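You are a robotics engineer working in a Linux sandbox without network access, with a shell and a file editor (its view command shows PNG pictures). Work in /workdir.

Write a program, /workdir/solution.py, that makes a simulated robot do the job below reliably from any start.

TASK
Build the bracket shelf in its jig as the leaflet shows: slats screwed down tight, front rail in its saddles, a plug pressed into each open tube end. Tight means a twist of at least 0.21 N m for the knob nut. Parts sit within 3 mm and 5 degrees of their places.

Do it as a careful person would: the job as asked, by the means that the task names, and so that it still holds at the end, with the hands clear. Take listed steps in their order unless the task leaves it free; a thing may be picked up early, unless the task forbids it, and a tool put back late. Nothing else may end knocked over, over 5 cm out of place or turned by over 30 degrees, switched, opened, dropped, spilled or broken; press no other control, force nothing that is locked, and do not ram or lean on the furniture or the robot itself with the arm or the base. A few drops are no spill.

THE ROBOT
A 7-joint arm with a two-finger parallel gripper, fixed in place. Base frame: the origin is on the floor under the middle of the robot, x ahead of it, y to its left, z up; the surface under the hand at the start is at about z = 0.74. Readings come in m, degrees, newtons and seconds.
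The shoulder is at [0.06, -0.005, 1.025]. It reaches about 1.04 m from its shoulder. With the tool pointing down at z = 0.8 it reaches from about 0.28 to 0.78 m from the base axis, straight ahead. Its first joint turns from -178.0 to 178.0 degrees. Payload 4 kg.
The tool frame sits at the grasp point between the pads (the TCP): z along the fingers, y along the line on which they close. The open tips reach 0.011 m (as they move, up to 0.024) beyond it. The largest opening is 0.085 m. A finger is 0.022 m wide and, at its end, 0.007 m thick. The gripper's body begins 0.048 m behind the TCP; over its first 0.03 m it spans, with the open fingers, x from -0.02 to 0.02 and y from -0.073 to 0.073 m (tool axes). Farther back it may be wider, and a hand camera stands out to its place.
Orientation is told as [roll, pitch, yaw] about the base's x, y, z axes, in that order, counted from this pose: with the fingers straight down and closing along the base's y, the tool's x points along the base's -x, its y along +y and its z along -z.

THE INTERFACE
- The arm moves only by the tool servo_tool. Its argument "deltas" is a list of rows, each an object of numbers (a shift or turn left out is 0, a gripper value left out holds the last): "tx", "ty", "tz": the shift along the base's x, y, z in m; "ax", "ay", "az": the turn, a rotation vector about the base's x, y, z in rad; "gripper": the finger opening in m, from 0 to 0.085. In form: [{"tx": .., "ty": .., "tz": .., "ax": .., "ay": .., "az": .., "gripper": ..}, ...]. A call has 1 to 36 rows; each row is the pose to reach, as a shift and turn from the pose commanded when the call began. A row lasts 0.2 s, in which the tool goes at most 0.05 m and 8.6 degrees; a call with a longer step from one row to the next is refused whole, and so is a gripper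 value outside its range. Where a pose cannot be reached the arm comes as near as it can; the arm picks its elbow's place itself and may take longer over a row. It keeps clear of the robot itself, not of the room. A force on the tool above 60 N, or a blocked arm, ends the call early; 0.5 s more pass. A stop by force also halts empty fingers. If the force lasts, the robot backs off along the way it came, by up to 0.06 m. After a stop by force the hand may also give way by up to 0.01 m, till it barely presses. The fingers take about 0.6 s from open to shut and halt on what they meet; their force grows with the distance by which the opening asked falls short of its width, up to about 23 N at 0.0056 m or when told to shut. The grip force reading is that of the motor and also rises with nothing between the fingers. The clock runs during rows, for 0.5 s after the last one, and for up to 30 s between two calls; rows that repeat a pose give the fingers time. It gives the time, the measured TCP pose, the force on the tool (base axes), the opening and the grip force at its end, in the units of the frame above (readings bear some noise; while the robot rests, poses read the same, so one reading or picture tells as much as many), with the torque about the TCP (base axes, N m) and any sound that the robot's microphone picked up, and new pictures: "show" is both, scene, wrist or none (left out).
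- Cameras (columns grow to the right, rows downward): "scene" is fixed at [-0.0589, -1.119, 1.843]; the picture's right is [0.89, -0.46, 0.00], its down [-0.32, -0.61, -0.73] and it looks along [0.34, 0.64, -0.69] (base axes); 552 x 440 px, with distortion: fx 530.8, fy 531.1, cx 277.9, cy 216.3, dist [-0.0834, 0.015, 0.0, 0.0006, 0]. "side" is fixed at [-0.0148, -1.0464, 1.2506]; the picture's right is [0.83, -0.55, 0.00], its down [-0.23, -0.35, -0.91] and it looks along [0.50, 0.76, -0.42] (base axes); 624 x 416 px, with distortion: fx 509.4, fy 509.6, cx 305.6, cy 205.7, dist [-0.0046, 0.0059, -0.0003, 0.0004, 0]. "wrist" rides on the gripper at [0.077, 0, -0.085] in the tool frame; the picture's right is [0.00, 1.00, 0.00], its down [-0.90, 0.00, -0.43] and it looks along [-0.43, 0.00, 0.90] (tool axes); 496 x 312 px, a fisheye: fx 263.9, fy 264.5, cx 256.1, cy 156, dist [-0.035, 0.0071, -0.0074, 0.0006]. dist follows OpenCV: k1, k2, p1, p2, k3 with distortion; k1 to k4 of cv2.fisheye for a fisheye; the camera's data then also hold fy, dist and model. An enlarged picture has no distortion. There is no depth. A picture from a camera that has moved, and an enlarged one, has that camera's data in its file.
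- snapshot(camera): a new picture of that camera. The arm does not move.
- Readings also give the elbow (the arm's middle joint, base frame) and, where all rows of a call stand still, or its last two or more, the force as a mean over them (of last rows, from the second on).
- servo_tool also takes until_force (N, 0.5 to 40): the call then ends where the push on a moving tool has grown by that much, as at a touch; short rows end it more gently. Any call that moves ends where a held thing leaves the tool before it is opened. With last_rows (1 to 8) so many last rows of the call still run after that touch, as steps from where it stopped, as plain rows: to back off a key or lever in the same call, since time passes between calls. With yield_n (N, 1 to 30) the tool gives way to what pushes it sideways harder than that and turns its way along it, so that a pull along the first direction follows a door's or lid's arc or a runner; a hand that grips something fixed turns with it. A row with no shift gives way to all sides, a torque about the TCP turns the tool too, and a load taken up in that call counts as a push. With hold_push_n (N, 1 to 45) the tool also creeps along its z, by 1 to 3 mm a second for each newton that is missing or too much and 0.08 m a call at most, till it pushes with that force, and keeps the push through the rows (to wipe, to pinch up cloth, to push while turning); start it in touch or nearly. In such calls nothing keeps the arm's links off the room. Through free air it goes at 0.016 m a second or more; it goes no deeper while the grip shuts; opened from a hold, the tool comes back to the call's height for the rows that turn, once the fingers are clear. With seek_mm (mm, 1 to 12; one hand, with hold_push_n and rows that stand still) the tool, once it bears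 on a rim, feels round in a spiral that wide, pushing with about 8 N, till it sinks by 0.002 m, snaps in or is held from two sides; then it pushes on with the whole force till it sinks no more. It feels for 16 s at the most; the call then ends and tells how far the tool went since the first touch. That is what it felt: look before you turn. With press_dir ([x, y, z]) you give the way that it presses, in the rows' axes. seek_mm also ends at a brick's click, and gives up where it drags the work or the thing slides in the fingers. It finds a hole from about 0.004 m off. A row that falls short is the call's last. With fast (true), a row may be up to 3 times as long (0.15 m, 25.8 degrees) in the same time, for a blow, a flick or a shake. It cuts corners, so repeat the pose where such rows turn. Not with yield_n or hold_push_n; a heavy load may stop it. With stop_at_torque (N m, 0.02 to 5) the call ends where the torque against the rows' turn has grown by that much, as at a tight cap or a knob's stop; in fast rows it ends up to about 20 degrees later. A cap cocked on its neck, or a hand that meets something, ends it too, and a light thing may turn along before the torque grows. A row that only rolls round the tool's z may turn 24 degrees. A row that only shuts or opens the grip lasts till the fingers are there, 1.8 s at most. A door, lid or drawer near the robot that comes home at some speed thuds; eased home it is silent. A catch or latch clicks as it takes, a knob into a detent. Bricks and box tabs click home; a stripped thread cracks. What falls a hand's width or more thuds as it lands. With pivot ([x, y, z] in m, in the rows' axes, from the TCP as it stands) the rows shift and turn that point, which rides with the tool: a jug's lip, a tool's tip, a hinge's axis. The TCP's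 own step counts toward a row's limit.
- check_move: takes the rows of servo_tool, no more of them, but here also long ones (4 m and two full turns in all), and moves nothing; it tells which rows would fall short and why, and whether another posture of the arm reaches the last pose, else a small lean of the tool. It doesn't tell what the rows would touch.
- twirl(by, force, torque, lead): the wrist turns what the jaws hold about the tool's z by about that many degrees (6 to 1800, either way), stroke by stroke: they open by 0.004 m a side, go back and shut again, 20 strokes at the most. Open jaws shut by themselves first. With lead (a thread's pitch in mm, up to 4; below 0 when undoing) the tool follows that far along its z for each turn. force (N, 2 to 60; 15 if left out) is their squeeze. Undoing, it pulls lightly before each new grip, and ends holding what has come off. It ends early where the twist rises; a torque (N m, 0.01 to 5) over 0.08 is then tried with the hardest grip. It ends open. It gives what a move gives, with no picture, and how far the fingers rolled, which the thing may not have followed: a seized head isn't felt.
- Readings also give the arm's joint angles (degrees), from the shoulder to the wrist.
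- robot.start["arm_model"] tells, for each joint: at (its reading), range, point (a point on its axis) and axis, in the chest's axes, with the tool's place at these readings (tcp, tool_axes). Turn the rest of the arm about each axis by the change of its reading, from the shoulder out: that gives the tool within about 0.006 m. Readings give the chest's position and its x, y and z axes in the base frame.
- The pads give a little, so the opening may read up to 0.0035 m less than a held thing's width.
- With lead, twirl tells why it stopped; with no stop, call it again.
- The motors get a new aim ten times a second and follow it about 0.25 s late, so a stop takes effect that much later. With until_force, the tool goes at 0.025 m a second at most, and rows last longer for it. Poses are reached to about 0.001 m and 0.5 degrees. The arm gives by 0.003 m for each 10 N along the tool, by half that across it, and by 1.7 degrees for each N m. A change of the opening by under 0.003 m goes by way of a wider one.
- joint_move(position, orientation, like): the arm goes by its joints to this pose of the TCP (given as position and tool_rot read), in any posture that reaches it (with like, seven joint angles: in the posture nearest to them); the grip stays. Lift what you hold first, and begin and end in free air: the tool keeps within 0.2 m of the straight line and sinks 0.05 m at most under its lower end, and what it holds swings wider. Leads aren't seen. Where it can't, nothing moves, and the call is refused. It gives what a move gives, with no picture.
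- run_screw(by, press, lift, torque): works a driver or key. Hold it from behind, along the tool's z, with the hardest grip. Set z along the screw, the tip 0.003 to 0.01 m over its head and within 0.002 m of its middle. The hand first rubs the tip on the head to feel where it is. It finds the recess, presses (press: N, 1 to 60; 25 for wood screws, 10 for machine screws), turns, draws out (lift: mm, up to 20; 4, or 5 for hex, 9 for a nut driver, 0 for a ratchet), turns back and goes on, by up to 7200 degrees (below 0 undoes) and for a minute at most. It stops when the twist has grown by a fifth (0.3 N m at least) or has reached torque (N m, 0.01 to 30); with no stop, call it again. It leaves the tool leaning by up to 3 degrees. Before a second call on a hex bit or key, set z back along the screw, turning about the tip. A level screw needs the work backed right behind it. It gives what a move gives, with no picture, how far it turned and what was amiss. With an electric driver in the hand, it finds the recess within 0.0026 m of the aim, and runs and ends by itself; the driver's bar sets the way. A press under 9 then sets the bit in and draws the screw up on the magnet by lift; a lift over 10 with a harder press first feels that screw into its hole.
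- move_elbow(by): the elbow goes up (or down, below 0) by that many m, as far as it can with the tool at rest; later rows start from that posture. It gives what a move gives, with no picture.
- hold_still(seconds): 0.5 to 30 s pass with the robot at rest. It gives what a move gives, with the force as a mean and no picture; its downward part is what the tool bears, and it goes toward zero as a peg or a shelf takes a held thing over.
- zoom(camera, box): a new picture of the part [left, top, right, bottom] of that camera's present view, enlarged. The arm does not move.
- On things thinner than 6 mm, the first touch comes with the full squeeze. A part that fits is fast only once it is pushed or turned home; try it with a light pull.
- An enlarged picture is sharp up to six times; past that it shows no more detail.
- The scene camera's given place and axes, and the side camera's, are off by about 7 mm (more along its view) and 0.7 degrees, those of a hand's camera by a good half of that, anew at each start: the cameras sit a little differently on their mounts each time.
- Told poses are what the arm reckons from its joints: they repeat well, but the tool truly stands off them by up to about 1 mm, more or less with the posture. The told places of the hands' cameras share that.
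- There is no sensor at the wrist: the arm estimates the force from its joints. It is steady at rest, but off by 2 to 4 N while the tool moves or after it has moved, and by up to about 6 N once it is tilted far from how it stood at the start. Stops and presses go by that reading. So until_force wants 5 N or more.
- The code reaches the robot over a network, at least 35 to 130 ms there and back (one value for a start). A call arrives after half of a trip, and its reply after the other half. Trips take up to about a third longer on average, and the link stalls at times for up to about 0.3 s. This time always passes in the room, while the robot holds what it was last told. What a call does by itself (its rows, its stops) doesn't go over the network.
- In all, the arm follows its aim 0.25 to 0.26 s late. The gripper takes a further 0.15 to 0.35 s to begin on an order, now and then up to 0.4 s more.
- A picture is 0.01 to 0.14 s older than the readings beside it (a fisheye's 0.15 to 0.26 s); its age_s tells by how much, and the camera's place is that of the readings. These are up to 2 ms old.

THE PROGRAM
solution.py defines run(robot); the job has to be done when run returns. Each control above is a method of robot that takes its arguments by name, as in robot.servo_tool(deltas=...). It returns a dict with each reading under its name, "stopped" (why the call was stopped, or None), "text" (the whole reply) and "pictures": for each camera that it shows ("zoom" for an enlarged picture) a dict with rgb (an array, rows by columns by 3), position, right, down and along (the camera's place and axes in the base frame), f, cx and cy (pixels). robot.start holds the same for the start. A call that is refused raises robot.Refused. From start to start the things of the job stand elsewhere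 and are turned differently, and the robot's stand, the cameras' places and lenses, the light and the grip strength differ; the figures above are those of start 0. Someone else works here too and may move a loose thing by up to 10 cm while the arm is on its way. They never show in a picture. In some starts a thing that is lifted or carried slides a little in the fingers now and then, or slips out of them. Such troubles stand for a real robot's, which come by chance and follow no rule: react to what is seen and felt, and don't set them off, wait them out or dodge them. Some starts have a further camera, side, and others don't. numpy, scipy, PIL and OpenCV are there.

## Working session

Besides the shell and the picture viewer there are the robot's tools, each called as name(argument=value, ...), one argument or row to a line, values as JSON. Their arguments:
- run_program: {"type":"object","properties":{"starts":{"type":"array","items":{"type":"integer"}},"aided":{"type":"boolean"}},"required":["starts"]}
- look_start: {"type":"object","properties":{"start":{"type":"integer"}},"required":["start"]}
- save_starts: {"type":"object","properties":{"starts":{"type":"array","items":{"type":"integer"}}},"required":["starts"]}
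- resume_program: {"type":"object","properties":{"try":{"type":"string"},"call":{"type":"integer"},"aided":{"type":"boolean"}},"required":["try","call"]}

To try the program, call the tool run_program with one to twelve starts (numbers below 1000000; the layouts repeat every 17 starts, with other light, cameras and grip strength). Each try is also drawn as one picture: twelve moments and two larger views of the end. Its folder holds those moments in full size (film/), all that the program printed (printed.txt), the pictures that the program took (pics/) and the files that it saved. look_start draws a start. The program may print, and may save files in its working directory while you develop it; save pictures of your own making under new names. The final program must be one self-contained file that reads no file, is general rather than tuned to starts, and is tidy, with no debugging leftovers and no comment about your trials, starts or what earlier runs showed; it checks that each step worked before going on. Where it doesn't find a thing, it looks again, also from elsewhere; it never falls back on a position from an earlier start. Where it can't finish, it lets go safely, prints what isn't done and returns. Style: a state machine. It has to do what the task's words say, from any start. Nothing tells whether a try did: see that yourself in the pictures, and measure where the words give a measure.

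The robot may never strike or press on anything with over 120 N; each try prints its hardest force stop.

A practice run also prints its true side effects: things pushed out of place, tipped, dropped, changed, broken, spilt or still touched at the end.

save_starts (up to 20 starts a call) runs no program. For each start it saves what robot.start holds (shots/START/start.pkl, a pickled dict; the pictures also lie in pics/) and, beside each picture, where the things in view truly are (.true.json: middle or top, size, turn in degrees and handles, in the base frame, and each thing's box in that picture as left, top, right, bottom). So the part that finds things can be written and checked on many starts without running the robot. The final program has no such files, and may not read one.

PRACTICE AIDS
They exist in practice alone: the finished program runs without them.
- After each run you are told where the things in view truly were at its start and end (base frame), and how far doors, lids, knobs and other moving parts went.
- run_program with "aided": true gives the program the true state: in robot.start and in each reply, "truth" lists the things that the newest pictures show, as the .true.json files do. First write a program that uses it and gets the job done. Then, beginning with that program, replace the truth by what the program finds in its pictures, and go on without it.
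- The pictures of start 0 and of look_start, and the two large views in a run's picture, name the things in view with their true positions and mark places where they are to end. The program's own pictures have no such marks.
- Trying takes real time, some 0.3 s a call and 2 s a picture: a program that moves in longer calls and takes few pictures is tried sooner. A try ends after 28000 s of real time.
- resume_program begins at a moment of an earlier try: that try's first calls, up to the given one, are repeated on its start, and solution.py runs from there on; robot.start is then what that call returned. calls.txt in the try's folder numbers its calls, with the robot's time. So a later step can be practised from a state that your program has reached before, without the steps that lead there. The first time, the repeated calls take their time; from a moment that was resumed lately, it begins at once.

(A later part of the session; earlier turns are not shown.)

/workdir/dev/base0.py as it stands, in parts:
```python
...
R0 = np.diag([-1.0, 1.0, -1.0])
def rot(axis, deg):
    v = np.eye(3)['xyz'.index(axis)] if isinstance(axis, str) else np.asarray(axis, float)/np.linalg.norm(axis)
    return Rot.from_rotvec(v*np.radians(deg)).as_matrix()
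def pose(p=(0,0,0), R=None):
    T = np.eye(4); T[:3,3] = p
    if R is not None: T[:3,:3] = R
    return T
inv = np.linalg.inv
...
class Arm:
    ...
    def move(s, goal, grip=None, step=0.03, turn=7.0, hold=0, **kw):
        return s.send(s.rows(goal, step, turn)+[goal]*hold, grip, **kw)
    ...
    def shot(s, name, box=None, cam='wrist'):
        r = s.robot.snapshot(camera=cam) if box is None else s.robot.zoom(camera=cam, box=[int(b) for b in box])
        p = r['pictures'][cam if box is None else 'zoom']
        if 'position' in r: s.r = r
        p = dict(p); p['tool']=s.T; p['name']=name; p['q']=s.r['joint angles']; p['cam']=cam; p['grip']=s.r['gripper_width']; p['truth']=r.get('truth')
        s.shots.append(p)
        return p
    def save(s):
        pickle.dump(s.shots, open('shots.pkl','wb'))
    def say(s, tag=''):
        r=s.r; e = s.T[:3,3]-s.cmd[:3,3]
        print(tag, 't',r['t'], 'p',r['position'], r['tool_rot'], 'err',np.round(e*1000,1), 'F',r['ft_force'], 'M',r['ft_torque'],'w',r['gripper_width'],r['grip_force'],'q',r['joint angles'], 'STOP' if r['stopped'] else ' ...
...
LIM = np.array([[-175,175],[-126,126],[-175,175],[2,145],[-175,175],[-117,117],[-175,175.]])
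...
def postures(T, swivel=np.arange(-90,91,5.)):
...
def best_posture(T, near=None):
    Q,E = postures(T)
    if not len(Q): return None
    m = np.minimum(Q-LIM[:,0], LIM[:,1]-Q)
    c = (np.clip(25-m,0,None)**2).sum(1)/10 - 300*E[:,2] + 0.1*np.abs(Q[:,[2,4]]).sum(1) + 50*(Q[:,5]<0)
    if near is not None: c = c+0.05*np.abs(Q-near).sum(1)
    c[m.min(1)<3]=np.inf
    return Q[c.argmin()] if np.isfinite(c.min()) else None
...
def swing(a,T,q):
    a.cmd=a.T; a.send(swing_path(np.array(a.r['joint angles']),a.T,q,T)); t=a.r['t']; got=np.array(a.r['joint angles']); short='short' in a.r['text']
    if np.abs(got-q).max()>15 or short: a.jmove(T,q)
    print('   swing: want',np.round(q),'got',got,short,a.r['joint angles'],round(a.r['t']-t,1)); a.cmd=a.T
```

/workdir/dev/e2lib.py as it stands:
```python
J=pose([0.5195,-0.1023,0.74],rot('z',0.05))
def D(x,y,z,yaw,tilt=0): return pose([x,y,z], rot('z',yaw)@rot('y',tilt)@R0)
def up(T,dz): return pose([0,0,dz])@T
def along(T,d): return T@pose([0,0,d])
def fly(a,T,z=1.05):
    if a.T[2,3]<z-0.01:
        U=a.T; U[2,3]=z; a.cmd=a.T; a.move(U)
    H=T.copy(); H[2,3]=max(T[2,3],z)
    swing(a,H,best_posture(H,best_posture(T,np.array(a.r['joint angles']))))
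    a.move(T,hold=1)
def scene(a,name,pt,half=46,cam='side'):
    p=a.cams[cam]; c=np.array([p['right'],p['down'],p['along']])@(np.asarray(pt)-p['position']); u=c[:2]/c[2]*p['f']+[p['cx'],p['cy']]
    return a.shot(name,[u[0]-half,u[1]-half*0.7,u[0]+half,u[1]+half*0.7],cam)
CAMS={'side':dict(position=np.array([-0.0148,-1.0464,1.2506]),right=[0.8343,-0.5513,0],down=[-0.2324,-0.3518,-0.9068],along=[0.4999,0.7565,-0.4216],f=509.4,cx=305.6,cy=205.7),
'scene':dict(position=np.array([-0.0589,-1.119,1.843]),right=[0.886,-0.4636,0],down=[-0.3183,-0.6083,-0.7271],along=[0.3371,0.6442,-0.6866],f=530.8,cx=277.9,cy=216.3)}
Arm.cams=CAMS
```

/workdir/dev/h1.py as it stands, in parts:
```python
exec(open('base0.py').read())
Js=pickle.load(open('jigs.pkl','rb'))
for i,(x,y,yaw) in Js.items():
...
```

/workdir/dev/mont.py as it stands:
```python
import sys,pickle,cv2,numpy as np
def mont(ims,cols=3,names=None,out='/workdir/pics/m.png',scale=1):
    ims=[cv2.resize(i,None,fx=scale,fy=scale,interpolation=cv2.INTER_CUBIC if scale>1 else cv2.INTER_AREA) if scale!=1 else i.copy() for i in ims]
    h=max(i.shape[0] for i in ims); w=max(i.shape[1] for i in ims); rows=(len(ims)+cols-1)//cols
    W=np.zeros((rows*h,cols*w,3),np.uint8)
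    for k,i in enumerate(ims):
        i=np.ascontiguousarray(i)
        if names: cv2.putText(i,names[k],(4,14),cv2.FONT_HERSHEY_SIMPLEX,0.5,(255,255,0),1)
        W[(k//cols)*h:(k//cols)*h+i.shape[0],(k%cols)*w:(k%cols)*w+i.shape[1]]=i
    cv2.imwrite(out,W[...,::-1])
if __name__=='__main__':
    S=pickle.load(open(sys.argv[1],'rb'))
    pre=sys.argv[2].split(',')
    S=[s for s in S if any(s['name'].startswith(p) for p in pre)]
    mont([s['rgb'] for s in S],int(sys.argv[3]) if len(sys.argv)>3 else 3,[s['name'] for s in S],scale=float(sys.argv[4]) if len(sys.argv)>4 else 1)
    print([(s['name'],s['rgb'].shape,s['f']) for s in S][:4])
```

View /workdir/start0/pics/000_side.png

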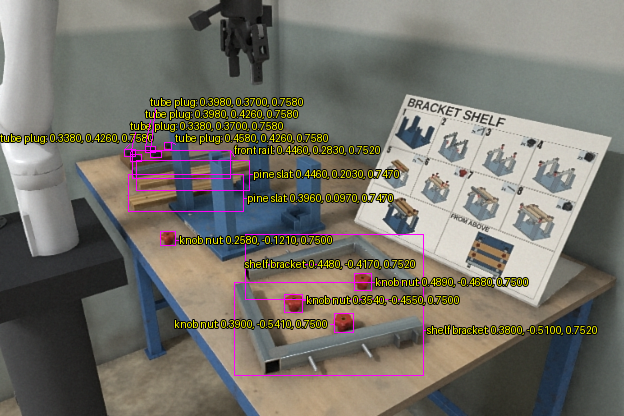

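```bash
cd /workdir/dev; cat mk.sh; cat > e3.py <<'E'
def tail(a): return ' | '.join(l for l in a.r['text'].split('\n') if any(k in l for k in ('stop','press','sound','short','heard','click','thud','slid','sank','turn','twist')))
def seat(a,S,G,tag):
    a.move(pose([-0.012,0,0.034])@S@G,hold=1); a.say('hover')
    a.move(pose([0.003,0,0.034])@S@G,until_force=8,step=0.005); a.say('post'); print((inv(S@G)@a.T)[:3,3])
    a.move(up(a.cmd,-0.037),until_force=15,step=0.005); a.say('down'); print((inv(S@G)@a.T)[:3,3], tail(a))
    a.move(a.cmd,hold=2); a.say('held'); a.shot('i'+tag,[100,20,400,310])
    a.move(a.cmd,grip=0.045);a.say('open')
    a.move(along(a.cmd,-0.05))
def run(robot):
    a = Arm(robot)
    BA=pose([0.5499,-0.5430,0.7525],rot('z',-5.58)@rot('x',-90)); BB=pose([0.3009,-0.3730,0.7525],rot('z',165.39)@rot('x',-90))
    L=J@pose([0,0.11,0.012]); Rr=J@pose([0,-0.11,0.012])
    for B,cam,S,pitch in ((BA,1,L,0),(BB,-1,Rr,5)):
        G=pose([-0.076,0.0125-0.003,0.1875], np.array([[cam,0,0],[0,0,-cam],[0,1,0]]).T)@pose([0,0,-0.0234])
        P=B@G
        a.move(a.cmd,grip=0.045)
        fly(a,along(P,-0.06),1.0)
        a.move(P,step=0.015,hold=1)
        a.move(a.cmd,grip=0); a.say('grip')
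        a.move(up(P,0.05),step=0.01,hold=2); a.say('lift')
        H=P.copy(); H[2,3]=0.98; a.move(H); 
        rest=J@pose([-0.171,-0.11,0.187],rot('z',-12)@rot('y',pitch))@pose([0.12,0,-0.175])
        Q=up(rest@G,0.12)
        H[:3,3]=[0.40,-0.30,1.12]; swing(a,H,best_posture(H,np.array(a.r['joint angles'])))
        swing(a,Q,best_posture(Q,best_posture(rest@G))); a.say('turned')
        a.move(up(rest@G,0.025),hold=2); a.say('over'); a.shot('o',[100,20,400,310])
        a.move(up(rest@G,-0.002),until_force=10,step=0.004); a.say('down'); print((a.T-rest@G)[:3,3],tail(a))
        a.move(a.cmd,hold=2); a.say('held'); a.shot('d',[100,20,400,310])
        a.move(a.cmd,grip=0.05); print(tail(a)); a.move(a.cmd,hold=2);a.shot('r',[100,20,400,310])
        a.move(along(a.cmd,-0.05)); a.move(up(a.cmd,0.12))
        G=pose([-0.076,0,0.2+0.0234-0.021],rot('z',180)@R0)
        T=up(rest@G,0.006 if pitch==0 else 0.013)
        a.move(a.cmd,grip=0.06)
        fly(a,along(T,-0.07)); a.shot('top',[100,20,400,310]); scene(a,'side',Rr[:3,3]+[-0.12,0,0.1],70)
        a.move(T,step=0.015,hold=1); a.move(a.cmd,grip=0); a.say('grip')
        a.move(up(a.cmd,0.05),until_force=20,step=0.01); a.say('pull'); print(tail(a))
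        a.move(pose([-0.03,0,0.06])@S@G,hold=2); a.shot('in',[100,20,400,310])
        seat(a,S,G,'R')
        scene(a,'out',L[:3,3]+[-0.08,-0.1,0.1],110)
    a.save()
E
sh mk.sh base0.py e2lib.py e3.py
```

```text
#!/bin/bash
cd /workdir/dev; cat "$@" > ../solution.py; python3 -m py_compile ../solution.py && echo built
built
```

run_program(
  starts=[0],
)

```text
start 0: the program ran to its end; ended at 121 s after 78 calls; force stops 0; side effects: none; picture: runs/009_start0/film.png
truly, at the start (base frame, m): shelf bracket middle [0.448, -0.417, 0.752], turned 170.0 degrees; shelf bracket middle [0.38, -0.51, 0.752], turned 159.0 degrees; pine slat middle [0.396, 0.097, 0.747], turned -2.0 degrees; pine slat middle [0.446, 0.203, 0.747], turned -5.0 degrees; front rail middle [0.446, 0.283, 0.752], turned -1.0 degrees; knob nut middle [0.258, -0.121, 0.75], turned 43.0 degrees; knob nut middle [0.489, -0.468, 0.75], turned -84.0 degrees; knob nut middle [0.354, -0.455, 0.75], turned -56.0 degrees; knob nut middle [0.39, -0.541, 0.75], turned -108.0 degrees; tube plug middle [0.338, 0.426, 0.758], turned -90.0 degrees; tube plug middle [0.338, 0.37, 0.758], turned -90.0 degrees; tube plug middle [0.398, 0.426, 0.758], turned -90.0 degrees; tube plug middle [0.398, 0.37, 0.758], turned -90.0 degrees; tube plug middle [0.458, 0.426, 0.758], turned -90.0 degrees; tube plug middle [0.458, 0.37, 0.758], turned -90.0 degrees
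truly, at the end (base frame, m): shelf bracket middle [0.33, 0.008, 0.866], turned -88.0 degrees; shelf bracket middle [0.355, -0.212, 0.868], turned -90.0 degrees; pine slat middle [0.396, 0.097, 0.747], turned -2.0 degrees; pine slat middle [0.446, 0.203, 0.747], turned -5.0 degrees; front rail middle [0.446, 0.283, 0.752], turned -1.0 degrees; knob nut middle [0.258, -0.121, 0.75], turned 43.0 degrees; knob nut middle [0.489, -0.468, 0.75], turned -84.0 degrees; knob nut middle [0.354, -0.455, 0.75], turned -56.0 degrees; knob nut middle [0.39, -0.541, 0.75], turned -108.0 degrees; tube plug middle [0.338, 0.426, 0.758], turned -90.0 degrees; tube plug middle [0.338, 0.37, 0.758], turned -90.0 degrees; tube plug middle [0.398, 0.426, 0.758], turned -90.0 degrees; tube plug middle [0.398, 0.37, 0.758], turned -90.0 degrees; tube plug middle [0.458, 0.426, 0.758], turned -90.0 degrees; tube plug middle [0.458, 0.37, 0.758], turned -90.0 degrees; shelf leaflet middle [0.758, -0.455, 0.873], turned -82.0 degrees
e tool changed by as much as was asked; the commanded pose now lies on the row's line, as far along as the tool got
[-0.0004  0.0015  0.011 ] joints allow a turn about the tool's z of: [40.0, -360.0] | stopped in row 6: the force on the tool changed by as much as was asked; the commanded pose now lies on the row's line, as far along as the tool got
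held t 87.7 p [0.3893, -0.234, 0.9466] [90.2, 5.1, -11.6] err [ 0.  -0.2  0. ] F [-1.3, -5.2, -4.0] M [0.05, 0.0, 0.21] w 0.0248 23.0 q [-82.9, 76.9, -43.3, 69.0, -23.4, 105.8, -148.0]  
joints allow a turn about the tool's z of: [40.0, -360.0]
   swing: want [-32.  17.  -0.  85.   2.  82.  20.] got [-75.8  47.1 -93.6  83.8  45.5 101.5 -24.3] False [-32.6, 17.3, -0.6, 85.3, 1.9, 82.1, 19.8] 4.9
grip t 109.8 p [0.3948, -0.2211, 0.9638] [-0.1, -5.0, 168.2] err [1.  0.9 0.3] F [0.0, 3.2, 2.1] M [-0.14, -0.34, 0.11] w 0.0248 22.9 q [-32.6, 20.6, -0.4, 97.1, 2.0, 67.0, 19.6]  
pull t 112.4 p [0.3947, -0.2225, 1.0145] [0.0, -5.1, 168.1] err [ 0.9 -0.5  1. ] F [-0.6, 1.6, -6.0] M [-0.43, -0.03, -0.24] w 0.0248 23.1 q [-32.5, 18.0, -0.1, 91.0, 1.9, 75.8, 20.0]  
joints allow a turn about the tool's z of: [260.0, -210.0]
hover t 115.0 p [0.4323, -0.2122, 0.9877] [0.1, -0.3, -180.0] err [ 0.7  0.2 -0.7] F [-0.3, 2.7, -4.4] M [-0.67, -0.02, 0.27] w 0.0248 22.5 q [-31.9, 19.6, -3.0, 93.6, 1.3, 67.0, 28.6]  
post t 116.3 p [0.4459, -0.2126, 0.9879] [-0.2, -0.3, -180.0] err [-0.7 -0.2 -0.5] F [-2.7, 2.7, -3.6] M [-0.57, 0.09, 0.15] w 0.0248 22.8 q [-31.3, 21.3, -3.1, 91.1, 1.2, 68.0, 27.9]  
[ 0.0023  0.0002 -0.0335]
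down t 117.8 p [0.4465, -0.2129, 0.9819] [-0.1, 0.0, 180.0] err [0. 0. 0.] F [0.6, 2.0, -4.7] M [-0.44, 0.23, 0.09] w 0.0248 22.9 q [-31.3, 21.4, -3.1, 92.1, 1.1, 66.5, 28.0] STOP stopped in row 5: the force on the tool changed by as much as was asked; the commanded pose now lies on the row's line, as far along as the tool got
[ 0.0029  0.0005 -0.0275] joints allow a turn about the tool's z of: [260.0, -210.0] | stopped in row 5: the force on the tool changed by as much as was asked; the commanded pose now lies on the row's line, as far along as the tool got
held t 119.0 p [0.4467, -0.2126, 0.982] [0.0, -0.1, 180.0] err [0.2 0.3 0.1] F [-0.5, 1.9, -3.5] M [-0.47, 0.26, 0.07] w 0.0248 22.6 q [-31.2, 21.4, -3.0, 92.1, 1.2, 66.6, 27.8]  
open t 120.4 p [0.4472, -0.2127, 0.9818] [-0.1, 0.0, 180.0] err [ 0.7  0.2 -0.1] F [0.8, 1.6, -0.5] M [-0.4, 0.01, 0.05] w 0.0448 0.0 q [-31.2, 21.5, -3.1, 92.0, 1.2, 66.6, 27.8]
```

```bash
cd /workdir; cat runs/009_start0/printed.txt | cut -c1-210; python3 dev/mont.py runs/009_start0/shots.pkl o,d,r,top,side,in,iR 4 0.75
```

```text
   swing: want [-39.  36.  -0.  64.  -0.  80.  33.] got [-38.1  35.9   1.9  64.3  -1.2  79.9  34.3] False [-38.1, 35.9, 1.9, 64.3, -1.2, 79.9, 34.3] 0.0
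grip t 12.4 p [0.4922, -0.3489, 0.7667] [-0.1, 0.0, 174.3] err [-0.3  0.1  0.3] F [1.6, 1.0, 1.2] M [-0.09, -0.06, -0.04] w 0.0248 23.3 q [-38.3, 50.8, 1.5, 82.2, -1.7, 47.1, 34.7]  
lift t 14.6 p [0.4923, -0.3486, 0.8168] [-0.2, 0.0, 174.3] err [-0.2  0.4  0.4] F [-0.2, 1.3, -5.9] M [-0.01, -0.07, -0.02] w 0.0248 22.1 q [-38.3, 46.3, 1.5, 80.6, -1.6, 53.2, 34.5]  
   swing: want [-41.  19.   0.  69.  -0.  91.  36.] got [-40.   19.2   2.4  69.5  -0.7  91.3  36.6] False [-40.0, 19.2, 2.4, 69.5, -0.7, 91.3, 36.6] 0.0
   swing: want [-88.  68. -55.  71. -27. 107.  24.] got [-76.3  59.8 -26.1  70.4 -41.  117.3  40. ] False [-86.5, 69.0, -53.1, 70.0, -27.3, 107.8, 25.1] 2.0
turned t 24.0 p [0.389, -0.2352, 1.0594] [-90.1, 0.1, 168.2] err [0. 0. 0.] F [0.0, -2.2, -6.4] M [0.01, 0.13, 0.19] w 0.0248 23.2 q [-86.5, 69.0, -53.1, 70.0, -27.3, 107.8, 25.1]  
over t 25.7 p [0.3885, -0.2353, 0.9643] [-90.0, 0.0, 167.7] err [-0.3 -0.1 -0.2] F [-0.6, -2.9, -6.0] M [-0.11, 0.13, 0.37] w 0.0248 22.9 q [-85.5, 77.0, -48.9, 69.9, -21.4, 104.4, 32.8]  
down t 27.6 p [0.389, -0.2347, 0.9499] [-89.9, -0.2, 167.7] err [0. 0. 0.] F [-1.3, -1.7, -4.6] M [-0.07, 0.2, 0.11] w 0.0253 22.6 q [-85.4, 78.6, -49.1, 69.6, -20.0, 103.7, 33.1] STOP stopped in row 6: the for
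[0.0002 0.0005 0.0104] joints allow a turn about the tool's z of: [230.0, -200.0] | stopped in row 6: the force on the tool changed by as much as was asked; the commanded pose now lies on the row's line, as far
held t 28.8 p [0.3888, -0.2348, 0.9502] [-89.9, -0.2, 167.7] err [-0.2 -0.1  0.3] F [-1.4, -1.1, -5.1] M [-0.02, 0.21, 0.11] w 0.0253 22.8 q [-85.4, 78.6, -49.1, 69.6, -20.0, 103.8, 33.1]  
joints allow a turn about the tool's z of: [230.0, -200.0]
   swing: want [-34.  13.  -0.  91.   0.  76.  22.] got [-65.9  18.  -43.4  89.6  12.6  77.9   9.1] False [-34.8, 13.0, -1.0, 90.8, 0.1, 76.4, 21.9] 2.7
grip t 45.6 p [0.3913, -0.2209, 0.9605] [0.0, 0.3, 167.9] err [-0.3  0.7  0.1] F [-0.7, 3.2, 0.6] M [-0.1, -0.01, 0.11] w 0.0248 22.9 q [-34.6, 17.3, -0.7, 102.6, 0.1, 59.9, 21.7]  
pull t 48.1 p [0.3917, -0.2217, 1.0101] [0.0, 0.2, 168.1] err [ 0.1 -0.1 -0.3] F [-0.3, 0.9, -5.8] M [-0.26, 0.03, -0.06] w 0.0248 22.9 q [-34.5, 14.4, -0.5, 96.6, 0.0, 68.9, 22.0]  
joints allow a turn about the tool's z of: [210.0, -220.0]
hover t 51.9 p [0.4317, 0.0077, 0.988] [0.3, 0.1, -180.0] err [ 0.3  0.1 -0.4] F [0.3, 0.4, -6.4] M [-0.16, 0.07, 0.14] w 0.0248 22.8 q [-9.7, 12.8, -13.3, 103.6, 3.7, 63.8, -4.9]  
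post t 53.3 p [0.447, 0.0079, 0.9882] [0.1, 0.2, 180.0] err [ 0.6  0.3 -0.2] F [-1.2, 2.1, -5.6] M [-0.48, 0.17, 0.07] w 0.0248 23.2 q [-9.4, 14.8, -13.2, 101.0, 3.9, 64.5, -5.0]  
[ 0.0036 -0.0003 -0.0338]
down t 54.6 p [0.4459, 0.008, 0.9868] [0.2, 0.4, -180.0] err [0. 0. 0.] F [0.6, 0.2, -5.1] M [-0.13, 0.22, 0.01] w 0.0248 22.7 q [-9.3, 14.5, -13.1, 101.6, 3.9, 63.9, -5.0] STOP stopped in row 3: the force on t
[ 0.0025 -0.0004 -0.0324] joints allow a turn about the tool's z of: [180.0, -240.0] | stopped in row 3: the force on the tool changed by as much as was asked; the commanded pose now lies on the row's line, as 
held t 55.8 p [0.4466, 0.0073, 0.9869] [0.1, 0.3, -180.0] err [ 0.7 -0.7  0.1] F [-0.1, 0.7, -6.6] M [-0.16, 0.19, 0.06] w 0.0248 22.5 q [-9.4, 14.7, -13.1, 101.4, 3.8, 64.0, -4.9]  
open t 57.0 p [0.4465, 0.0077, 0.9868] [0.1, 0.3, -180.0] err [ 0.6 -0.3  0. ] F [-0.6, -0.2, -0.5] M [-0.1, -0.04, 0.01] w 0.0448 0.1 q [-9.4, 14.7, -13.1, 101.4, 3.8, 64.0, -5.0]  
   swing: want [-65.  49.  -0.  39.   0.  92.  50.] got [-64.6  49.1   1.8  39.2  -1.6  91.8  51.2] False [-64.6, 49.1, 1.8, 39.2, -1.6, 91.8, 51.2] 0.0
grip t 68.0 p [0.3274, -0.5735, 0.7669] [0.2, -0.2, 165.3] err [0.3 0.1 0.5] F [-2.6, 3.1, 1.7] M [-0.13, -0.45, 0.02] w 0.0248 23.0 q [-64.9, 59.6, 0.3, 61.3, 0.1, 59.1, 50.3]  
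lift t 70.2 p [0.3275, -0.5744, 0.8167] [0.1, -0.3, 165.3] err [ 0.4 -0.8  0.3] F [0.3, 0.4, -5.1] M [-0.49, -0.04, -0.01] w 0.0248 22.3 q [-64.9, 56.1, 0.2, 59.0, 0.1, 65.0, 50.3]  
   swing: want [-41.  19.  -0.  69.   0.  91.  27.] got [-42.7  19.2  -1.8  69.4   0.7  91.2  26.7] False [-42.7, 19.2, -1.8, 69.4, 0.7, 91.2, 26.7] 0.0
   swing: want [ -84.   65.  -45.   71.  -32.  110. -155.] got [ -76.    60.6  -25.3   70.7  -41.5  117.4 -144.4] False [-84.8, 67.2, -47.5, 70.1, -30.3, 109.2, -156.2] 1.7
turned t 82.8 p [0.3898, -0.2362, 1.0555] [90.2, 4.8, -12.2] err [0. 0. 0.] F [-3.8, -4.1, -5.1] M [-0.03, 0.3, -0.2] w 0.0248 22.9 q [-84.8, 67.2, -47.5, 70.1, -30.3, 109.2, -156.2]  
over t 84.6 p [0.3899, -0.2345, 0.9608] [90.0, 5.3, -11.7] err [0.2 0.8 0.2] F [-2.3, -4.9, -5.8] M [0.05, 0.13, 0.12] w 0.0248 22.6 q [-83.4, 75.7, -44.3, 69.4, -23.8, 106.0, -149.6]  
down t 86.5 p [0.3893, -0.2338, 0.9466] [90.2, 5.2, -11.6] err [0. 0. 0.] F [-1.5, -5.1, -3.7] M [0.1, 0.0, 0.22] w 0.0248 23.3 q [-82.9, 77.0, -43.3, 69.0, -23.4, 105.8, -148.0] STOP stopped in row 6: the forc
[-0.0004  0.0015  0.011 ] joints allow a turn about the tool's z of: [40.0, -360.0] | stopped in row 6: the force on the tool changed by as much as was asked; the commanded pose now lies on the row's line, as f
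held t 87.7 p [0.3893, -0.234, 0.9466] [90.2, 5.1, -11.6] err [ 0.  -0.2  0. ] F [-1.3, -5.2, -4.0] M [0.05, 0.0, 0.21] w 0.0248 23.0 q [-82.9, 76.9, -43.3, 69.0, -23.4, 105.8, -148.0]  
joints allow a turn about the tool's z of: [40.0, -360.0]
   swing: want [-32.  17.  -0.  85.   2.  82.  20.] got [-75.8  47.1 -93.6  83.8  45.5 101.5 -24.3] False [-32.6, 17.3, -0.6, 85.3, 1.9, 82.1, 19.8] 4.9
grip t 109.8 p [0.3948, -0.2211, 0.9638] [-0.1, -5.0, 168.2] err [1.  0.9 0.3] F [0.0, 3.2, 2.1] M [-0.14, -0.34, 0.11] w 0.0248 22.9 q [-32.6, 20.6, -0.4, 97.1, 2.0, 67.0, 19.6]  
pull t 112.4 p [0.3947, -0.2225, 1.0145] [0.0, -5.1, 168.1] err [ 0.9 -0.5  1. ] F [-0.6, 1.6, -6.0] M [-0.43, -0.03, -0.24] w 0.0248 23.1 q [-32.5, 18.0, -0.1, 91.0, 1.9, 75.8, 20.0]  
joints allow a turn about the tool's z of: [260.0, -210.0]
hover t 115.0 p [0.4323, -0.2122, 0.9877] [0.1, -0.3, -180.0] err [ 0.7  0.2 -0.7] F [-0.3, 2.7, -4.4] M [-0.67, -0.02, 0.27] w 0.0248 22.5 q [-31.9, 19.6, -3.0, 93.6, 1.3, 67.0, 28.6]  
post t 116.3 p [0.4459, -0.2126, 0.9879] [-0.2, -0.3, -180.0] err [-0.7 -0.2 -0.5] F [-2.7, 2.7, -3.6] M [-0.57, 0.09, 0.15] w 0.0248 22.8 q [-31.3, 21.3, -3.1, 91.1, 1.2, 68.0, 27.9]  
[ 0.0023  0.0002 -0.0335]
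down t 117.8 p [0.4465, -0.2129, 0.9819] [-0.1, 0.0, 180.0] err [0. 0. 0.] F [0.6, 2.0, -4.7] M [-0.44, 0.23, 0.09] w 0.0248 22.9 q [-31.3, 21.4, -3.1, 92.1, 1.1, 66.5, 28.0] STOP stopped in row 5: the force on
[ 0.0029  0.0005 -0.0275] joints allow a turn about the tool's z of: [260.0, -210.0] | stopped in row 5: the force on the tool changed by as much as was asked; the commanded pose now lies on the row's line, as 
held t 119.0 p [0.4467, -0.2126, 0.982] [0.0, -0.1, 180.0] err [0.2 0.3 0.1] F [-0.5, 1.9, -3.5] M [-0.47, 0.26, 0.07] w 0.0248 22.6 q [-31.2, 21.4, -3.0, 92.1, 1.2, 66.6, 27.8]  
open t 120.4 p [0.4472, -0.2127, 0.9818] [-0.1, 0.0, 180.0] err [ 0.7  0.2 -0.1] F [0.8, 1.6, -0.5] M [-0.4, 0.01, 0.05] w 0.0448 0.0 q [-31.2, 21.5, -3.1, 92.0, 1.2, 66.6, 27.8]  
[('o', (496, 496, 3), 322.5), ('d', (496, 496, 3), 322.5), ('r', (496, 496, 3), 322.5), ('top', (496, 496, 3), 322.5)]
```

View /workdir/pics/m.png

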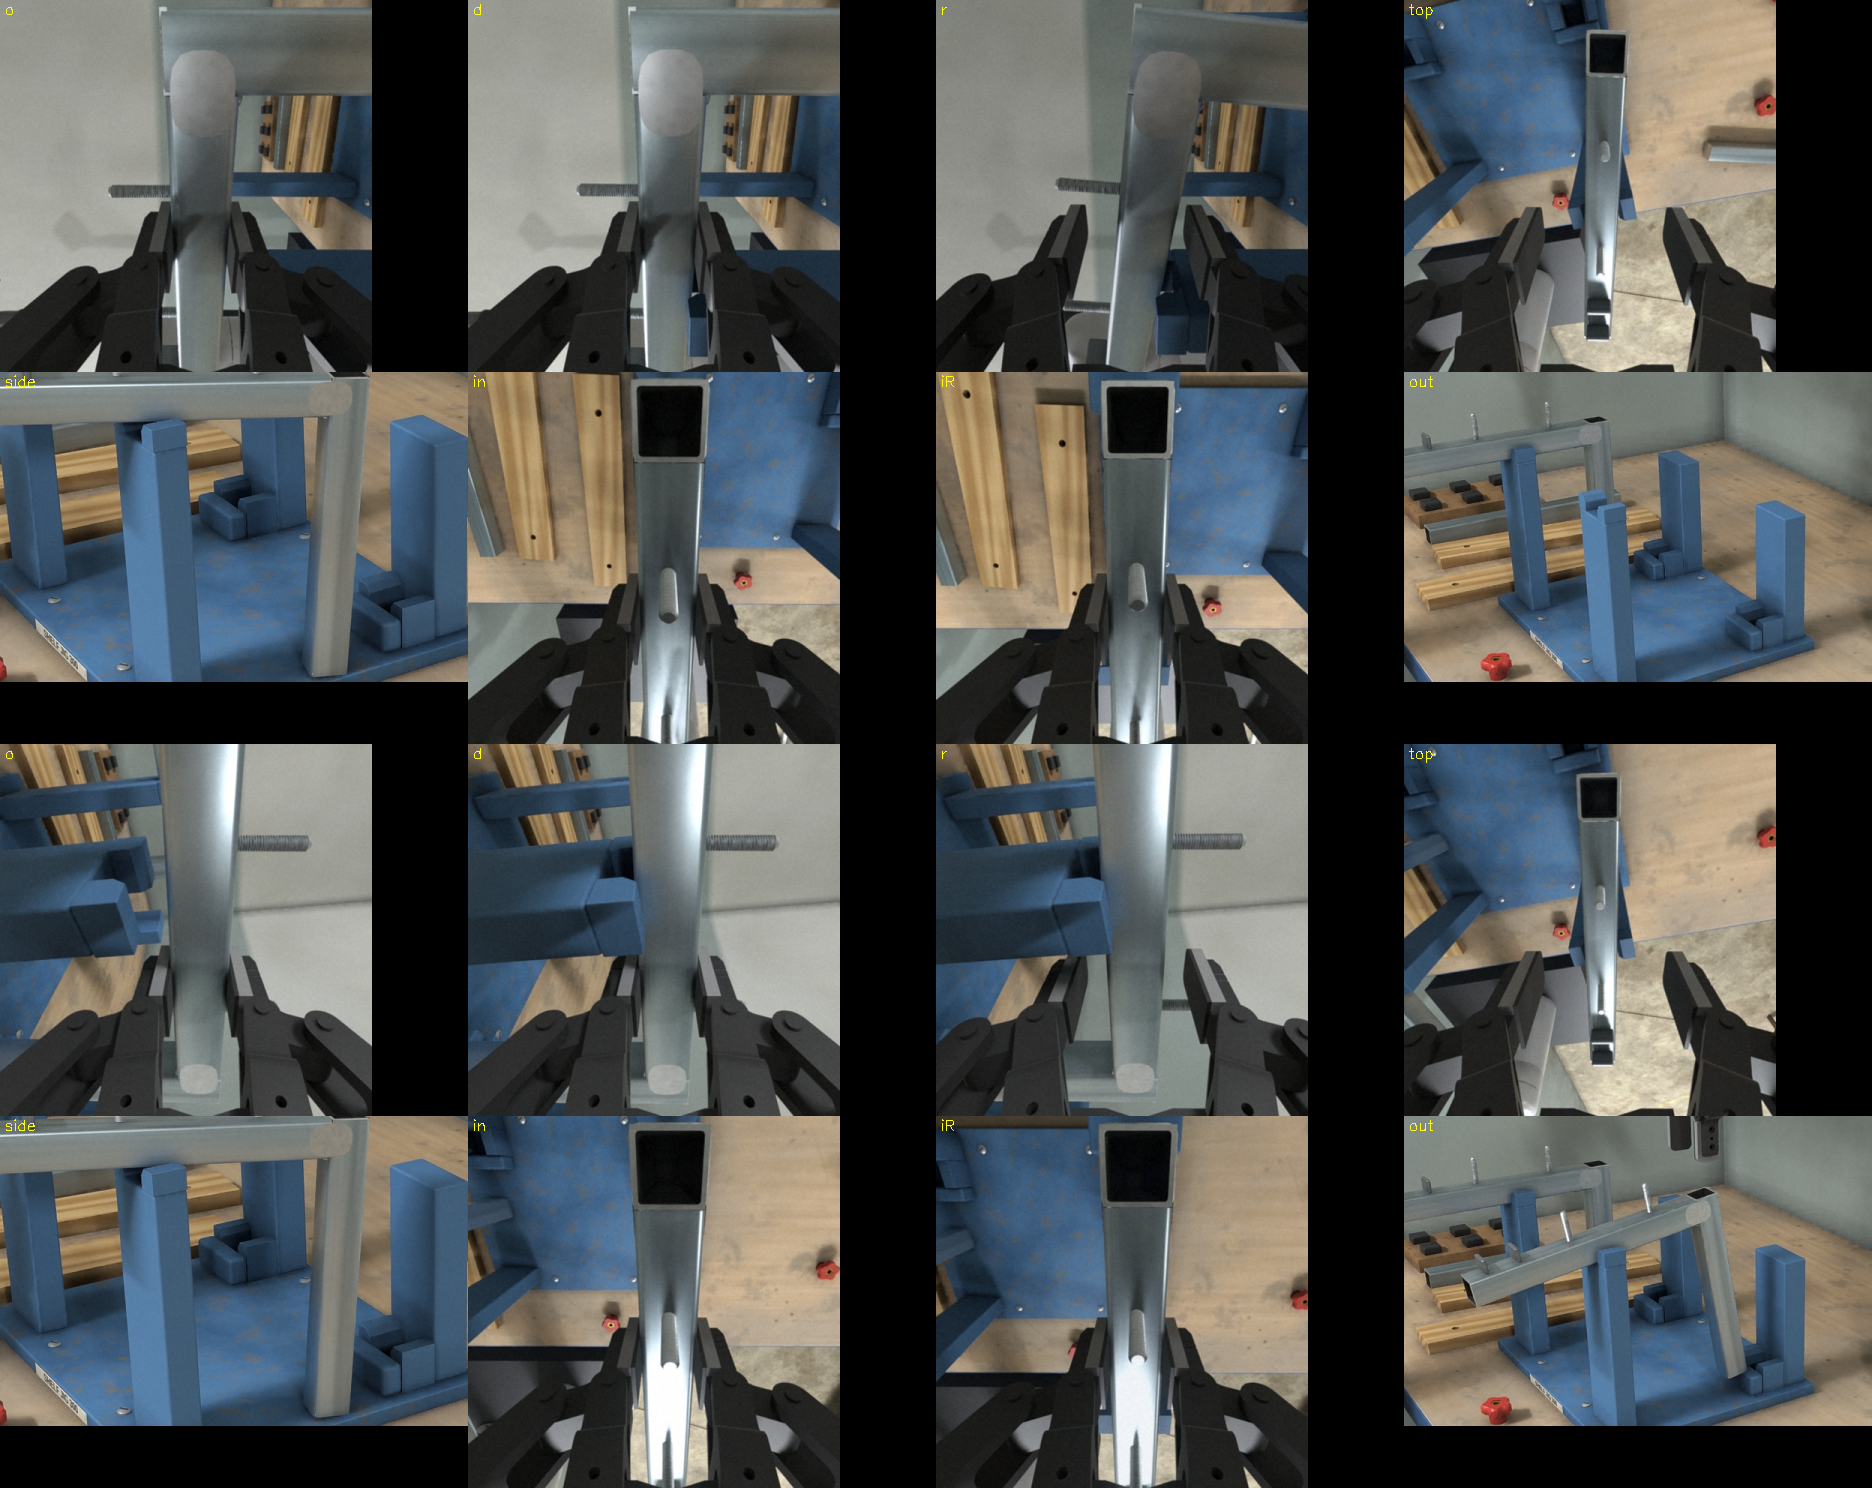

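```bash
cd /workdir/dev; cat > h2.py <<'E'
exec(open('base0.py').read())
Js=pickle.load(open('jigs.pkl','rb'))
def margin(T):
    Q,E=postures(T,np.arange(-100,101,4.))
    if not len(Q): return -99
    m=np.minimum(Q-LIM[:,0],LIM[:,1]-Q); m=m[:,[1,3,5]].min(1); m[E[:,2]<0.95]=-99
    return int(m.max())
def G(al): return pose(R=rot('y',-al))@pose(R=np.diag([1,-1,-1.]))@pose([0,0,-0.015])   # plug frame: z outward; hand leans to -x
for i,(x,y,yaw) in Js.items():
    yaw=round(yaw/45)*45
    J=pose([x,y,0.74],rot('z',yaw)); s=f'{i:2d} {np.round(rot("z",-yaw)@[x,y,0],2)[:2]}'
    for al in (45,60,70,80):
        pk=[min(margin(J@pose([-0.1815+dx,yy,0.026],rot('z',d))@G(al)) for yy in (0.472,0.528)) for d,dx in ((0,0),(90,0.06))]
        pl=[]
        for yy in (0.11,-0.11):
            pl.append([min(margin(J@pose([-0.2425-b,yy,0.1995],rot('x',r)@rot('y',-90)@rot('z',180))@G(al)) for b in (0,0.025)) for r in (0,90,-90)])
        s+=f' |{al} pick{pk} L{pl[0]} R{pl[1]}'
    print(s.replace(', ',','))
print(rot('y',-90)@rot('z',180)@G(45)[:3,:3])
E
python3 h2.py
```

```text
 0 [ 0.52 -0.1 ] |45 pick[25,23] L[-99,-1,2] R[1,37,-99] |60 pick[26,22] L[-99,7,11] R[7,29,-99] |70 pick[29,24] L[-1,13,17] R[12,20,-99] |80 pick[34,28] L[5,18,23] R[17,12,-99]
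 1 [ 0.62 -0.  ] |45 pick[40,48] L[-99,-7,13] R[-3,29,-99] |60 pick[39,46] L[1,5,25] R[8,42,-6] |70 pick[40,47] L[10,14,34] R[16,36,3] |80 pick[44,49] L[19,22,41] R[24,26,12]
 2 [ 0.58 -0.04] |45 pick[31,38] L[-99,-3,5] R[0,35,-99] |60 pick[30,37] L[-3,8,17] R[9,38,-99] |70 pick[32,38] L[5,16,24] R[16,28,-5] |80 pick[36,42] L[13,23,32] R[23,18,3]
 3 [0.61 0.1 ] |45 pick[61,57] L[-2,-99,31] R[-99,10,-6] |60 pick[56,53] L[8,-99,43] R[0,23,6] |70 pick[50,53] L[16,0,34] R[9,31,15] |80 pick[43,48] L[24,10,23] R[17,39,23]
 4 [ 0.61 -0.01] |45 pick[39,46] L[-99,-7,12] R[-3,29,-99] |60 pick[38,44] L[0,5,24] R[7,42,-7] |70 pick[39,45] L[9,13,32] R[15,35,1] |80 pick[43,49] L[17,22,40] R[23,25,10]
 5 [0.53 0.06] |45 pick[58,41] L[-3,-99,31] R[-99,8,-7] |60 pick[55,36] L[3,-99,35] R[-7,17,1] |70 pick[49,36] L[9,-99,26] R[0,23,7] |80 pick[42,39] L[14,-4,18] R[6,29,13]
 6 [ 0.53 -0.04] |45 pick[35,28] L[-99,-99,12] R[-6,27,-99] |60 pick[37,26] L[-6,-2,21] R[1,37,-99] |70 pick[39,28] L[0,4,27] R[6,30,-99] |80 pick[44,31] L[7,10,33] R[12,22,-1]
 7 [ 0.63 -0.05] |45 pick[33,47] L[-99,0,6] R[3,37,-99] |60 pick[32,46] L[1,13,20] R[14,40,-99] |70 pick[33,48] L[11,21,28] R[21,29,1] |80 pick[37,49] L[20,30,37] R[29,18,11]
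 8 [ 0.58 -0.05] |45 pick[29,37] L[-99,-1,3] R[1,37,-99] |60 pick[28,36] L[-3,9,15] R[10,36,-99] |70 pick[30,38] L[5,17,23] R[17,26,-6] |80 pick[35,42] L[13,25,30] R[24,16,2]
 9 [ 0.61 -0.  ] |45 pick[40,47] L[-99,-7,13] R[-3,29,-99] |60 pick[39,45] L[1,5,25] R[8,42,-6] |70 pick[40,47] L[10,14,34] R[16,36,2] |80 pick[44,49] L[19,22,41] R[24,26,12]
10 [0.58 0.01] |45 pick[40,42] L[-99,-99,14] R[-6,26,-99] |60 pick[39,40] L[-1,0,25] R[4,38,-99] |70 pick[42,41] L[7,8,33] R[11,36,0] |80 pick[45,44] L[15,16,39] R[19,27,8]
11 [0.54 0.05] |45 pick[55,41] L[-4,-99,29] R[-99,10,-99] |60 pick[56,37] L[2,-99,37] R[-6,20,0] |70 pick[50,37] L[8,-99,29] R[0,26,6] |80 pick[43,40] L[14,-1,21] R[7,32,13]
12 [ 0.57 -0.05] |45 pick[27,34] L[-99,-1,3] R[1,37,-99] |60 pick[27,33] L[-4,9,14] R[10,35,-99] |70 pick[30,35] L[3,16,21] R[16,25,-99] |80 pick[34,39] L[11,24,28] R[23,15,0]
13 [0.56 0.09] |45 pick[57,48] L[-4,-99,29] R[-99,10,-99] |60 pick[56,44] L[4,-99,41] R[-3,21,2] |70 pick[50,44] L[11,-4,32] R[4,28,9] |80 pick[43,47] L[18,3,23] R[12,35,17]
14 [ 0.57 -0.05] |45 pick[28,35] L[-99,-2,3] R[1,37,-99] |60 pick[28,34] L[-4,9,14] R[9,35,-99] |70 pick[30,36] L[3,16,22] R[16,25,-99] |80 pick[34,40] L[12,24,29] R[23,16,0]
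15 [0.57 0.05] |45 pick[55,45] L[-5,-99,27] R[-99,11,-99] |60 pick[55,41] L[3,-99,39] R[-4,22,0] |70 pick[51,41] L[10,-5,32] R[3,29,7] |80 pick[44,44] L[16,3,23] R[11,35,15]
16 [0.68 0.03] |45 pick[51,63] L[-3,-5,22] R[-1,27,-99] |60 pick[49,58] L[10,8,36] R[12,41,5] |70 pick[50,53] L[20,18,46] R[21,42,15] |80 pick[47,46] L[29,28,36] R[31,32,25]
[[-0.7071  0.      0.7071]
 [ 0.      1.      0.    ]
 [-0.7071  0.     -0.7071]]
```

```bash
cd /workdir/dev; cat >> e2lib.py <<'E'

def tail(a): return ' | '.join(l[:150] for l in a.r['text'].split('\n') if ':' not in l[:16] or any(k in l for k in ('stop','press','sound','heard'))if not l.startswith('joints allow') and l.strip())
def say(a,tag,ref=None):
    r=a.r; print(tag,'t',r['t'],'p',r['position'],'' if ref is None else np.round((a.T-ref)[:3,3]*1000,1),'F',r['ft_force'],'w',r['gripper_width'],r['grip_force'],tail(a))
L=J@pose([0,0.11,0.012]); Rr=J@pose([0,-0.11,0.012])
E
cat > e4.py <<'E'
def seat(a,S,G,tag):
    lean=pose([0,0,0.1875])@pose(R=rot('y',-1.5))@pose([0,0,-0.1875])
    a.move(pose([-0.015,0,0.034])@S@G,hold=1)
    a.move(pose([-0.0015,0,0.034])@S@lean@G,hold=1,step=0.01)
    a.move(pose([-0.0015,0,0.016])@S@lean@G,until_force=15,step=0.005); say(a,'in',S@G)
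    a.move(up(S@G,-0.002),until_force=15,step=0.005); say(a,'down',S@G)
    a.move(a.cmd,grip=0.045); say(a,'open')
    a.move(along(a.cmd,-0.05))
def run(robot):
    a = Arm(robot)
    BA=pose([0.5499,-0.5430,0.7525],rot('z',-5.58)@rot('x',-90)); BB=pose([0.3009,-0.3730,0.7525],rot('z',165.39)@rot('x',-90))
    for B,cam,S,pitch in ((BA,1,L,5),(BB,-1,Rr,5)):
        G=pose([-0.076,0.0125-0.003,0.1875], np.array([[cam,0,0],[0,0,-cam],[0,1,0]]).T)@pose([0,0,-0.0234])
        P=B@G
        a.move(a.cmd,grip=0.045)
        fly(a,along(P,-0.06),1.0)
        a.move(P,step=0.015,hold=1)
        a.move(a.cmd,grip=0)
        a.move(up(P,0.05),step=0.01,hold=2)
        H=P.copy(); H[2,3]=0.98; a.move(H); 
        rest=J@pose([-0.171,-0.11,0.198],rot('z',-12)@rot('y',pitch))@pose([0.12,0,-0.175])
        Q=up(rest@G,0.10)
        H[:3,3]=[0.40,-0.30,1.12]; swing(a,H,best_posture(H,np.array(a.r['joint angles'])))
        swing(a,Q,best_posture(Q,best_posture(rest@G)))
        a.move(up(rest@G,0.012),hold=1)
        a.move(up(rest@G,-0.004),until_force=10,step=0.004); say(a,'rest',rest@G)
        a.move(a.cmd,grip=0.05)
        a.move(along(a.cmd,-0.05)); a.move(up(a.cmd,0.12))
        G=pose([-0.076,0,0.2+0.0234-0.021],rot('z',180)@R0)
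        T=rest@G
        a.move(a.cmd,grip=0.06)
        fly(a,along(T,-0.07)); a.shot('top',[100,20,400,310])
        a.move(T,step=0.015,hold=1); a.move(a.cmd,grip=0)
        a.move(up(a.cmd,0.05),step=0.01)
        a.move(pose([-0.03,0,0.06])@S@G,hold=2); a.shot('in',[100,20,400,310])
        seat(a,S,G,'R')
    a.move(up(a.cmd,0.05)); print('MARK brackets')
    for k,S in enumerate((L,Rr)):
        P=pose([0.458,0.426-0.056*k,0.761]); G=pose([0,0,0.0234+0.002],rot('z',-90)@R0)
        a.move(a.cmd,grip=0.04)
        fly(a,up(P@G,0.03)); a.shot('pl',[150,60,360,270])
        a.move(P@G,step=0.01,hold=1); a.move(a.cmd,grip=0); say(a,'grip')
        a.move(up(a.cmd,0.04),step=0.01,hold=2); a.shot('pl1',[150,60,360,270])
        T=S@pose([0,0,0.2],rot('z',-90))@G
        fly(a,up(T,0.022)); a.move(a.cmd,hold=2); a.shot('pl2',[150,60,360,270]); scene(a,'sd',T[:3,3]-[0,0,0.02],30)
        for d in (0.014,0.011,0.008,0.005,0.002,-0.001,-0.004,-0.007):
            a.move(up(T,d),hold=3,step=0.004); say(a,f'd{d}',T)
        a.shot('pl3',[150,60,360,270]); a.move(up(T,0.001),grip=0.04); a.move(up(T,0.03)); scene(a,'sd',T[:3,3]-[0,0,0.02],30)
        a.move(a.cmd,grip=0); a.move(up(T,0.018))
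        for f in (20,40):
            a.move(up(T,-0.005),until_force=f,step=0.004); say(a,'press',T)
        a.move(up(T,0.05)); scene(a,'sd',T[:3,3]-[0,0,0.02],30)
    a.save()
E
sh mk.sh base0.py e2lib.py e4.py
```

```text
built
```

run_program(
  starts=[0],
)

```text
start 0: the program ran to its end; ended at 209 s after 132 calls; force stops 1, the hardest at 60 N; side effects: none; picture: runs/010_start0/film.png
truly, at the start (base frame, m): shelf bracket middle [0.448, -0.417, 0.752], turned 170.0 degrees; shelf bracket middle [0.38, -0.51, 0.752], turned 159.0 degrees; pine slat middle [0.396, 0.097, 0.747], turned -2.0 degrees; pine slat middle [0.446, 0.203, 0.747], turned -5.0 degrees; front rail middle [0.446, 0.283, 0.752], turned -1.0 degrees; knob nut middle [0.258, -0.121, 0.75], turned 43.0 degrees; knob nut middle [0.489, -0.468, 0.75], turned -84.0 degrees; knob nut middle [0.354, -0.455, 0.75], turned -56.0 degrees; knob nut middle [0.39, -0.541, 0.75], turned -108.0 degrees; tube plug middle [0.338, 0.426, 0.758], turned -90.0 degrees; tube plug middle [0.338, 0.37, 0.758], turned -90.0 degrees; tube plug middle [0.398, 0.426, 0.758], turned -90.0 degrees; tube plug middle [0.398, 0.37, 0.758], turned -90.0 degrees; tube plug middle [0.458, 0.426, 0.758], turned -90.0 degrees; tube plug middle [0.458, 0.37, 0.758], turned -90.0 degrees
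truly, at the end (base frame, m): shelf bracket middle [0.405, 0.008, 0.866], turned -90.0 degrees; shelf bracket middle [0.405, -0.212, 0.866], turned -90.0 degrees; pine slat middle [0.396, 0.097, 0.747], turned -2.0 degrees; pine slat middle [0.446, 0.203, 0.747], turned -5.0 degrees; front rail middle [0.446, 0.283, 0.752], turned -1.0 degrees; knob nut middle [0.258, -0.121, 0.75], turned 43.0 degrees; knob nut middle [0.489, -0.468, 0.75], turned -84.0 degrees; knob nut middle [0.354, -0.455, 0.75], turned -56.0 degrees; knob nut middle [0.39, -0.541, 0.75], turned -108.0 degrees; tube plug middle [0.338, 0.426, 0.758], turned -90.0 degrees; tube plug middle [0.338, 0.37, 0.758], turned -90.0 degrees; tube plug middle [0.398, 0.426, 0.758], turned -90.0 degrees; tube plug middle [0.398, 0.37, 0.758], turned -90.0 degrees; tube plug middle [0.582, 0.139, 0.752], turned 164.0 degrees; tube plug middle [0.515, -0.211, 0.958], turned -180.0 degrees; shelf leaflet middle [0.758, -0.455, 0.873], turned -82.0 degrees
.9 p [0.5236, 0.0082, 0.9778] [4.2 0.5 0.4] F [5.0, 2.4, 7.6] w 0.0248 22.8 stops so far: 2, the hardest at 60 N
d-0.007 t 155.3 p [0.5246, 0.0082, 0.9762] [ 5.2  0.5 -1.2] F [7.1, 3.1, 8.5] w 0.0248 22.9 stops so far: 2, the hardest at 60 N
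press t 161.2 p [0.5198, 0.0079, 0.9762] [ 0.4  0.2 -1.2] F [-1.0, 2.2, 9.6] w 0.0 13.2 stops so far: 2, the hardest at 60 N
press t 161.9 p [0.5198, 0.0079, 0.9762] [ 0.4  0.2 -1.2] F [-0.8, 2.3, 9.4] w 0.0 12.8 stops so far: 2, the hardest at 60 N
   swing: want [43. 33. -0. 60. -0. 87. 47.] got [ 31.9  35.3 -23.   59.3  13.3  87.9  38.7] False [41.9, 33.2, -1.9, 60.1, 1.2, 87.0, 46.6] 1.8
grip t 175.5 p [0.4586, 0.3699, 0.7866]  F [-0.1, 1.3, 1.1] w 0.0253 23.1 stops so far: 2, the hardest at 60 N
   swing: want [-25.  28.  -0.  70.   0.  83.  25.] got [-10.7  28.3  24.7  70.2 -11.6  83.9  33.8] False [-24.3, 27.5, 1.2, 69.5, -0.7, 83.1, 25.3] 1.9
d0.014 t 190.7 p [0.5199, -0.2132, 0.9926] [ 0.3 -0.9 15.2] F [-2.0, 1.5, 3.6] w 0.0253 22.8 stops so far: 2, the hardest at 60 N
d0.011 t 192.0 p [0.5199, -0.2133, 0.9925] [ 0.3 -1.  15.1] F [-2.6, 1.9, 6.8] w 0.0253 22.8 stops so far: 2, the hardest at 60 N
d0.008 t 193.4 p [0.52, -0.2134, 0.9925] [ 0.4 -1.1 15.1] F [-3.5, 2.0, 11.1] w 0.0253 22.8 stops so far: 2, the hardest at 60 N
d0.005 t 194.7 p [0.5199, -0.2133, 0.9923] [ 0.3 -1.  14.9] F [-3.8, 1.5, 15.3] w 0.0253 22.8 stops so far: 2, the hardest at 60 N
d0.002 t 196.1 p [0.5202, -0.2132, 0.9913] [ 0.6 -0.9 13.9] F [-3.9, 2.4, 18.7] w 0.0248 23.1 stops so far: 2, the hardest at 60 N
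d-0.001 t 197.5 p [0.52, -0.2132, 0.9887] [ 0.4 -0.9 11.3] F [-4.3, 2.7, 19.4] w 0.0253 23.3 stops so far: 2, the hardest at 60 N
d-0.004 t 198.8 p [0.5195, -0.2128, 0.9852] [-0.1 -0.5  7.8] F [-5.9, 4.4, 18.7] w 0.0253 22.6 stops so far: 2, the hardest at 60 N
d-0.007 t 200.2 p [0.5179, -0.2127, 0.9776] [-1.7 -0.4  0.2] F [-6.8, 4.4, 12.9] w 0.0248 22.4 stops so far: 2, the hardest at 60 N
press t 206.1 p [0.5206, -0.2134, 0.9998] [ 1.  -1.1 22.4] F [-2.2, 1.3, 0.5] w 0.0 13.1 stops so far: 2, the hardest at 60 N | stopped in row 5: the force on the tool changed by as much as was asked; the commanded pose now lies on the row's line, as far along as the tool got
press t 208.3 p [0.5205, -0.2132, 0.9996] [ 0.9 -0.9 22.2] F [-1.5, 0.4, 3.7] w 0.0 13.1 stops so far: 2, the hardest at 60 N | stopped in row 7: the force on the tool changed by as much as was asked; the commanded pose now lies on the row's line, as far along as the tool got
```

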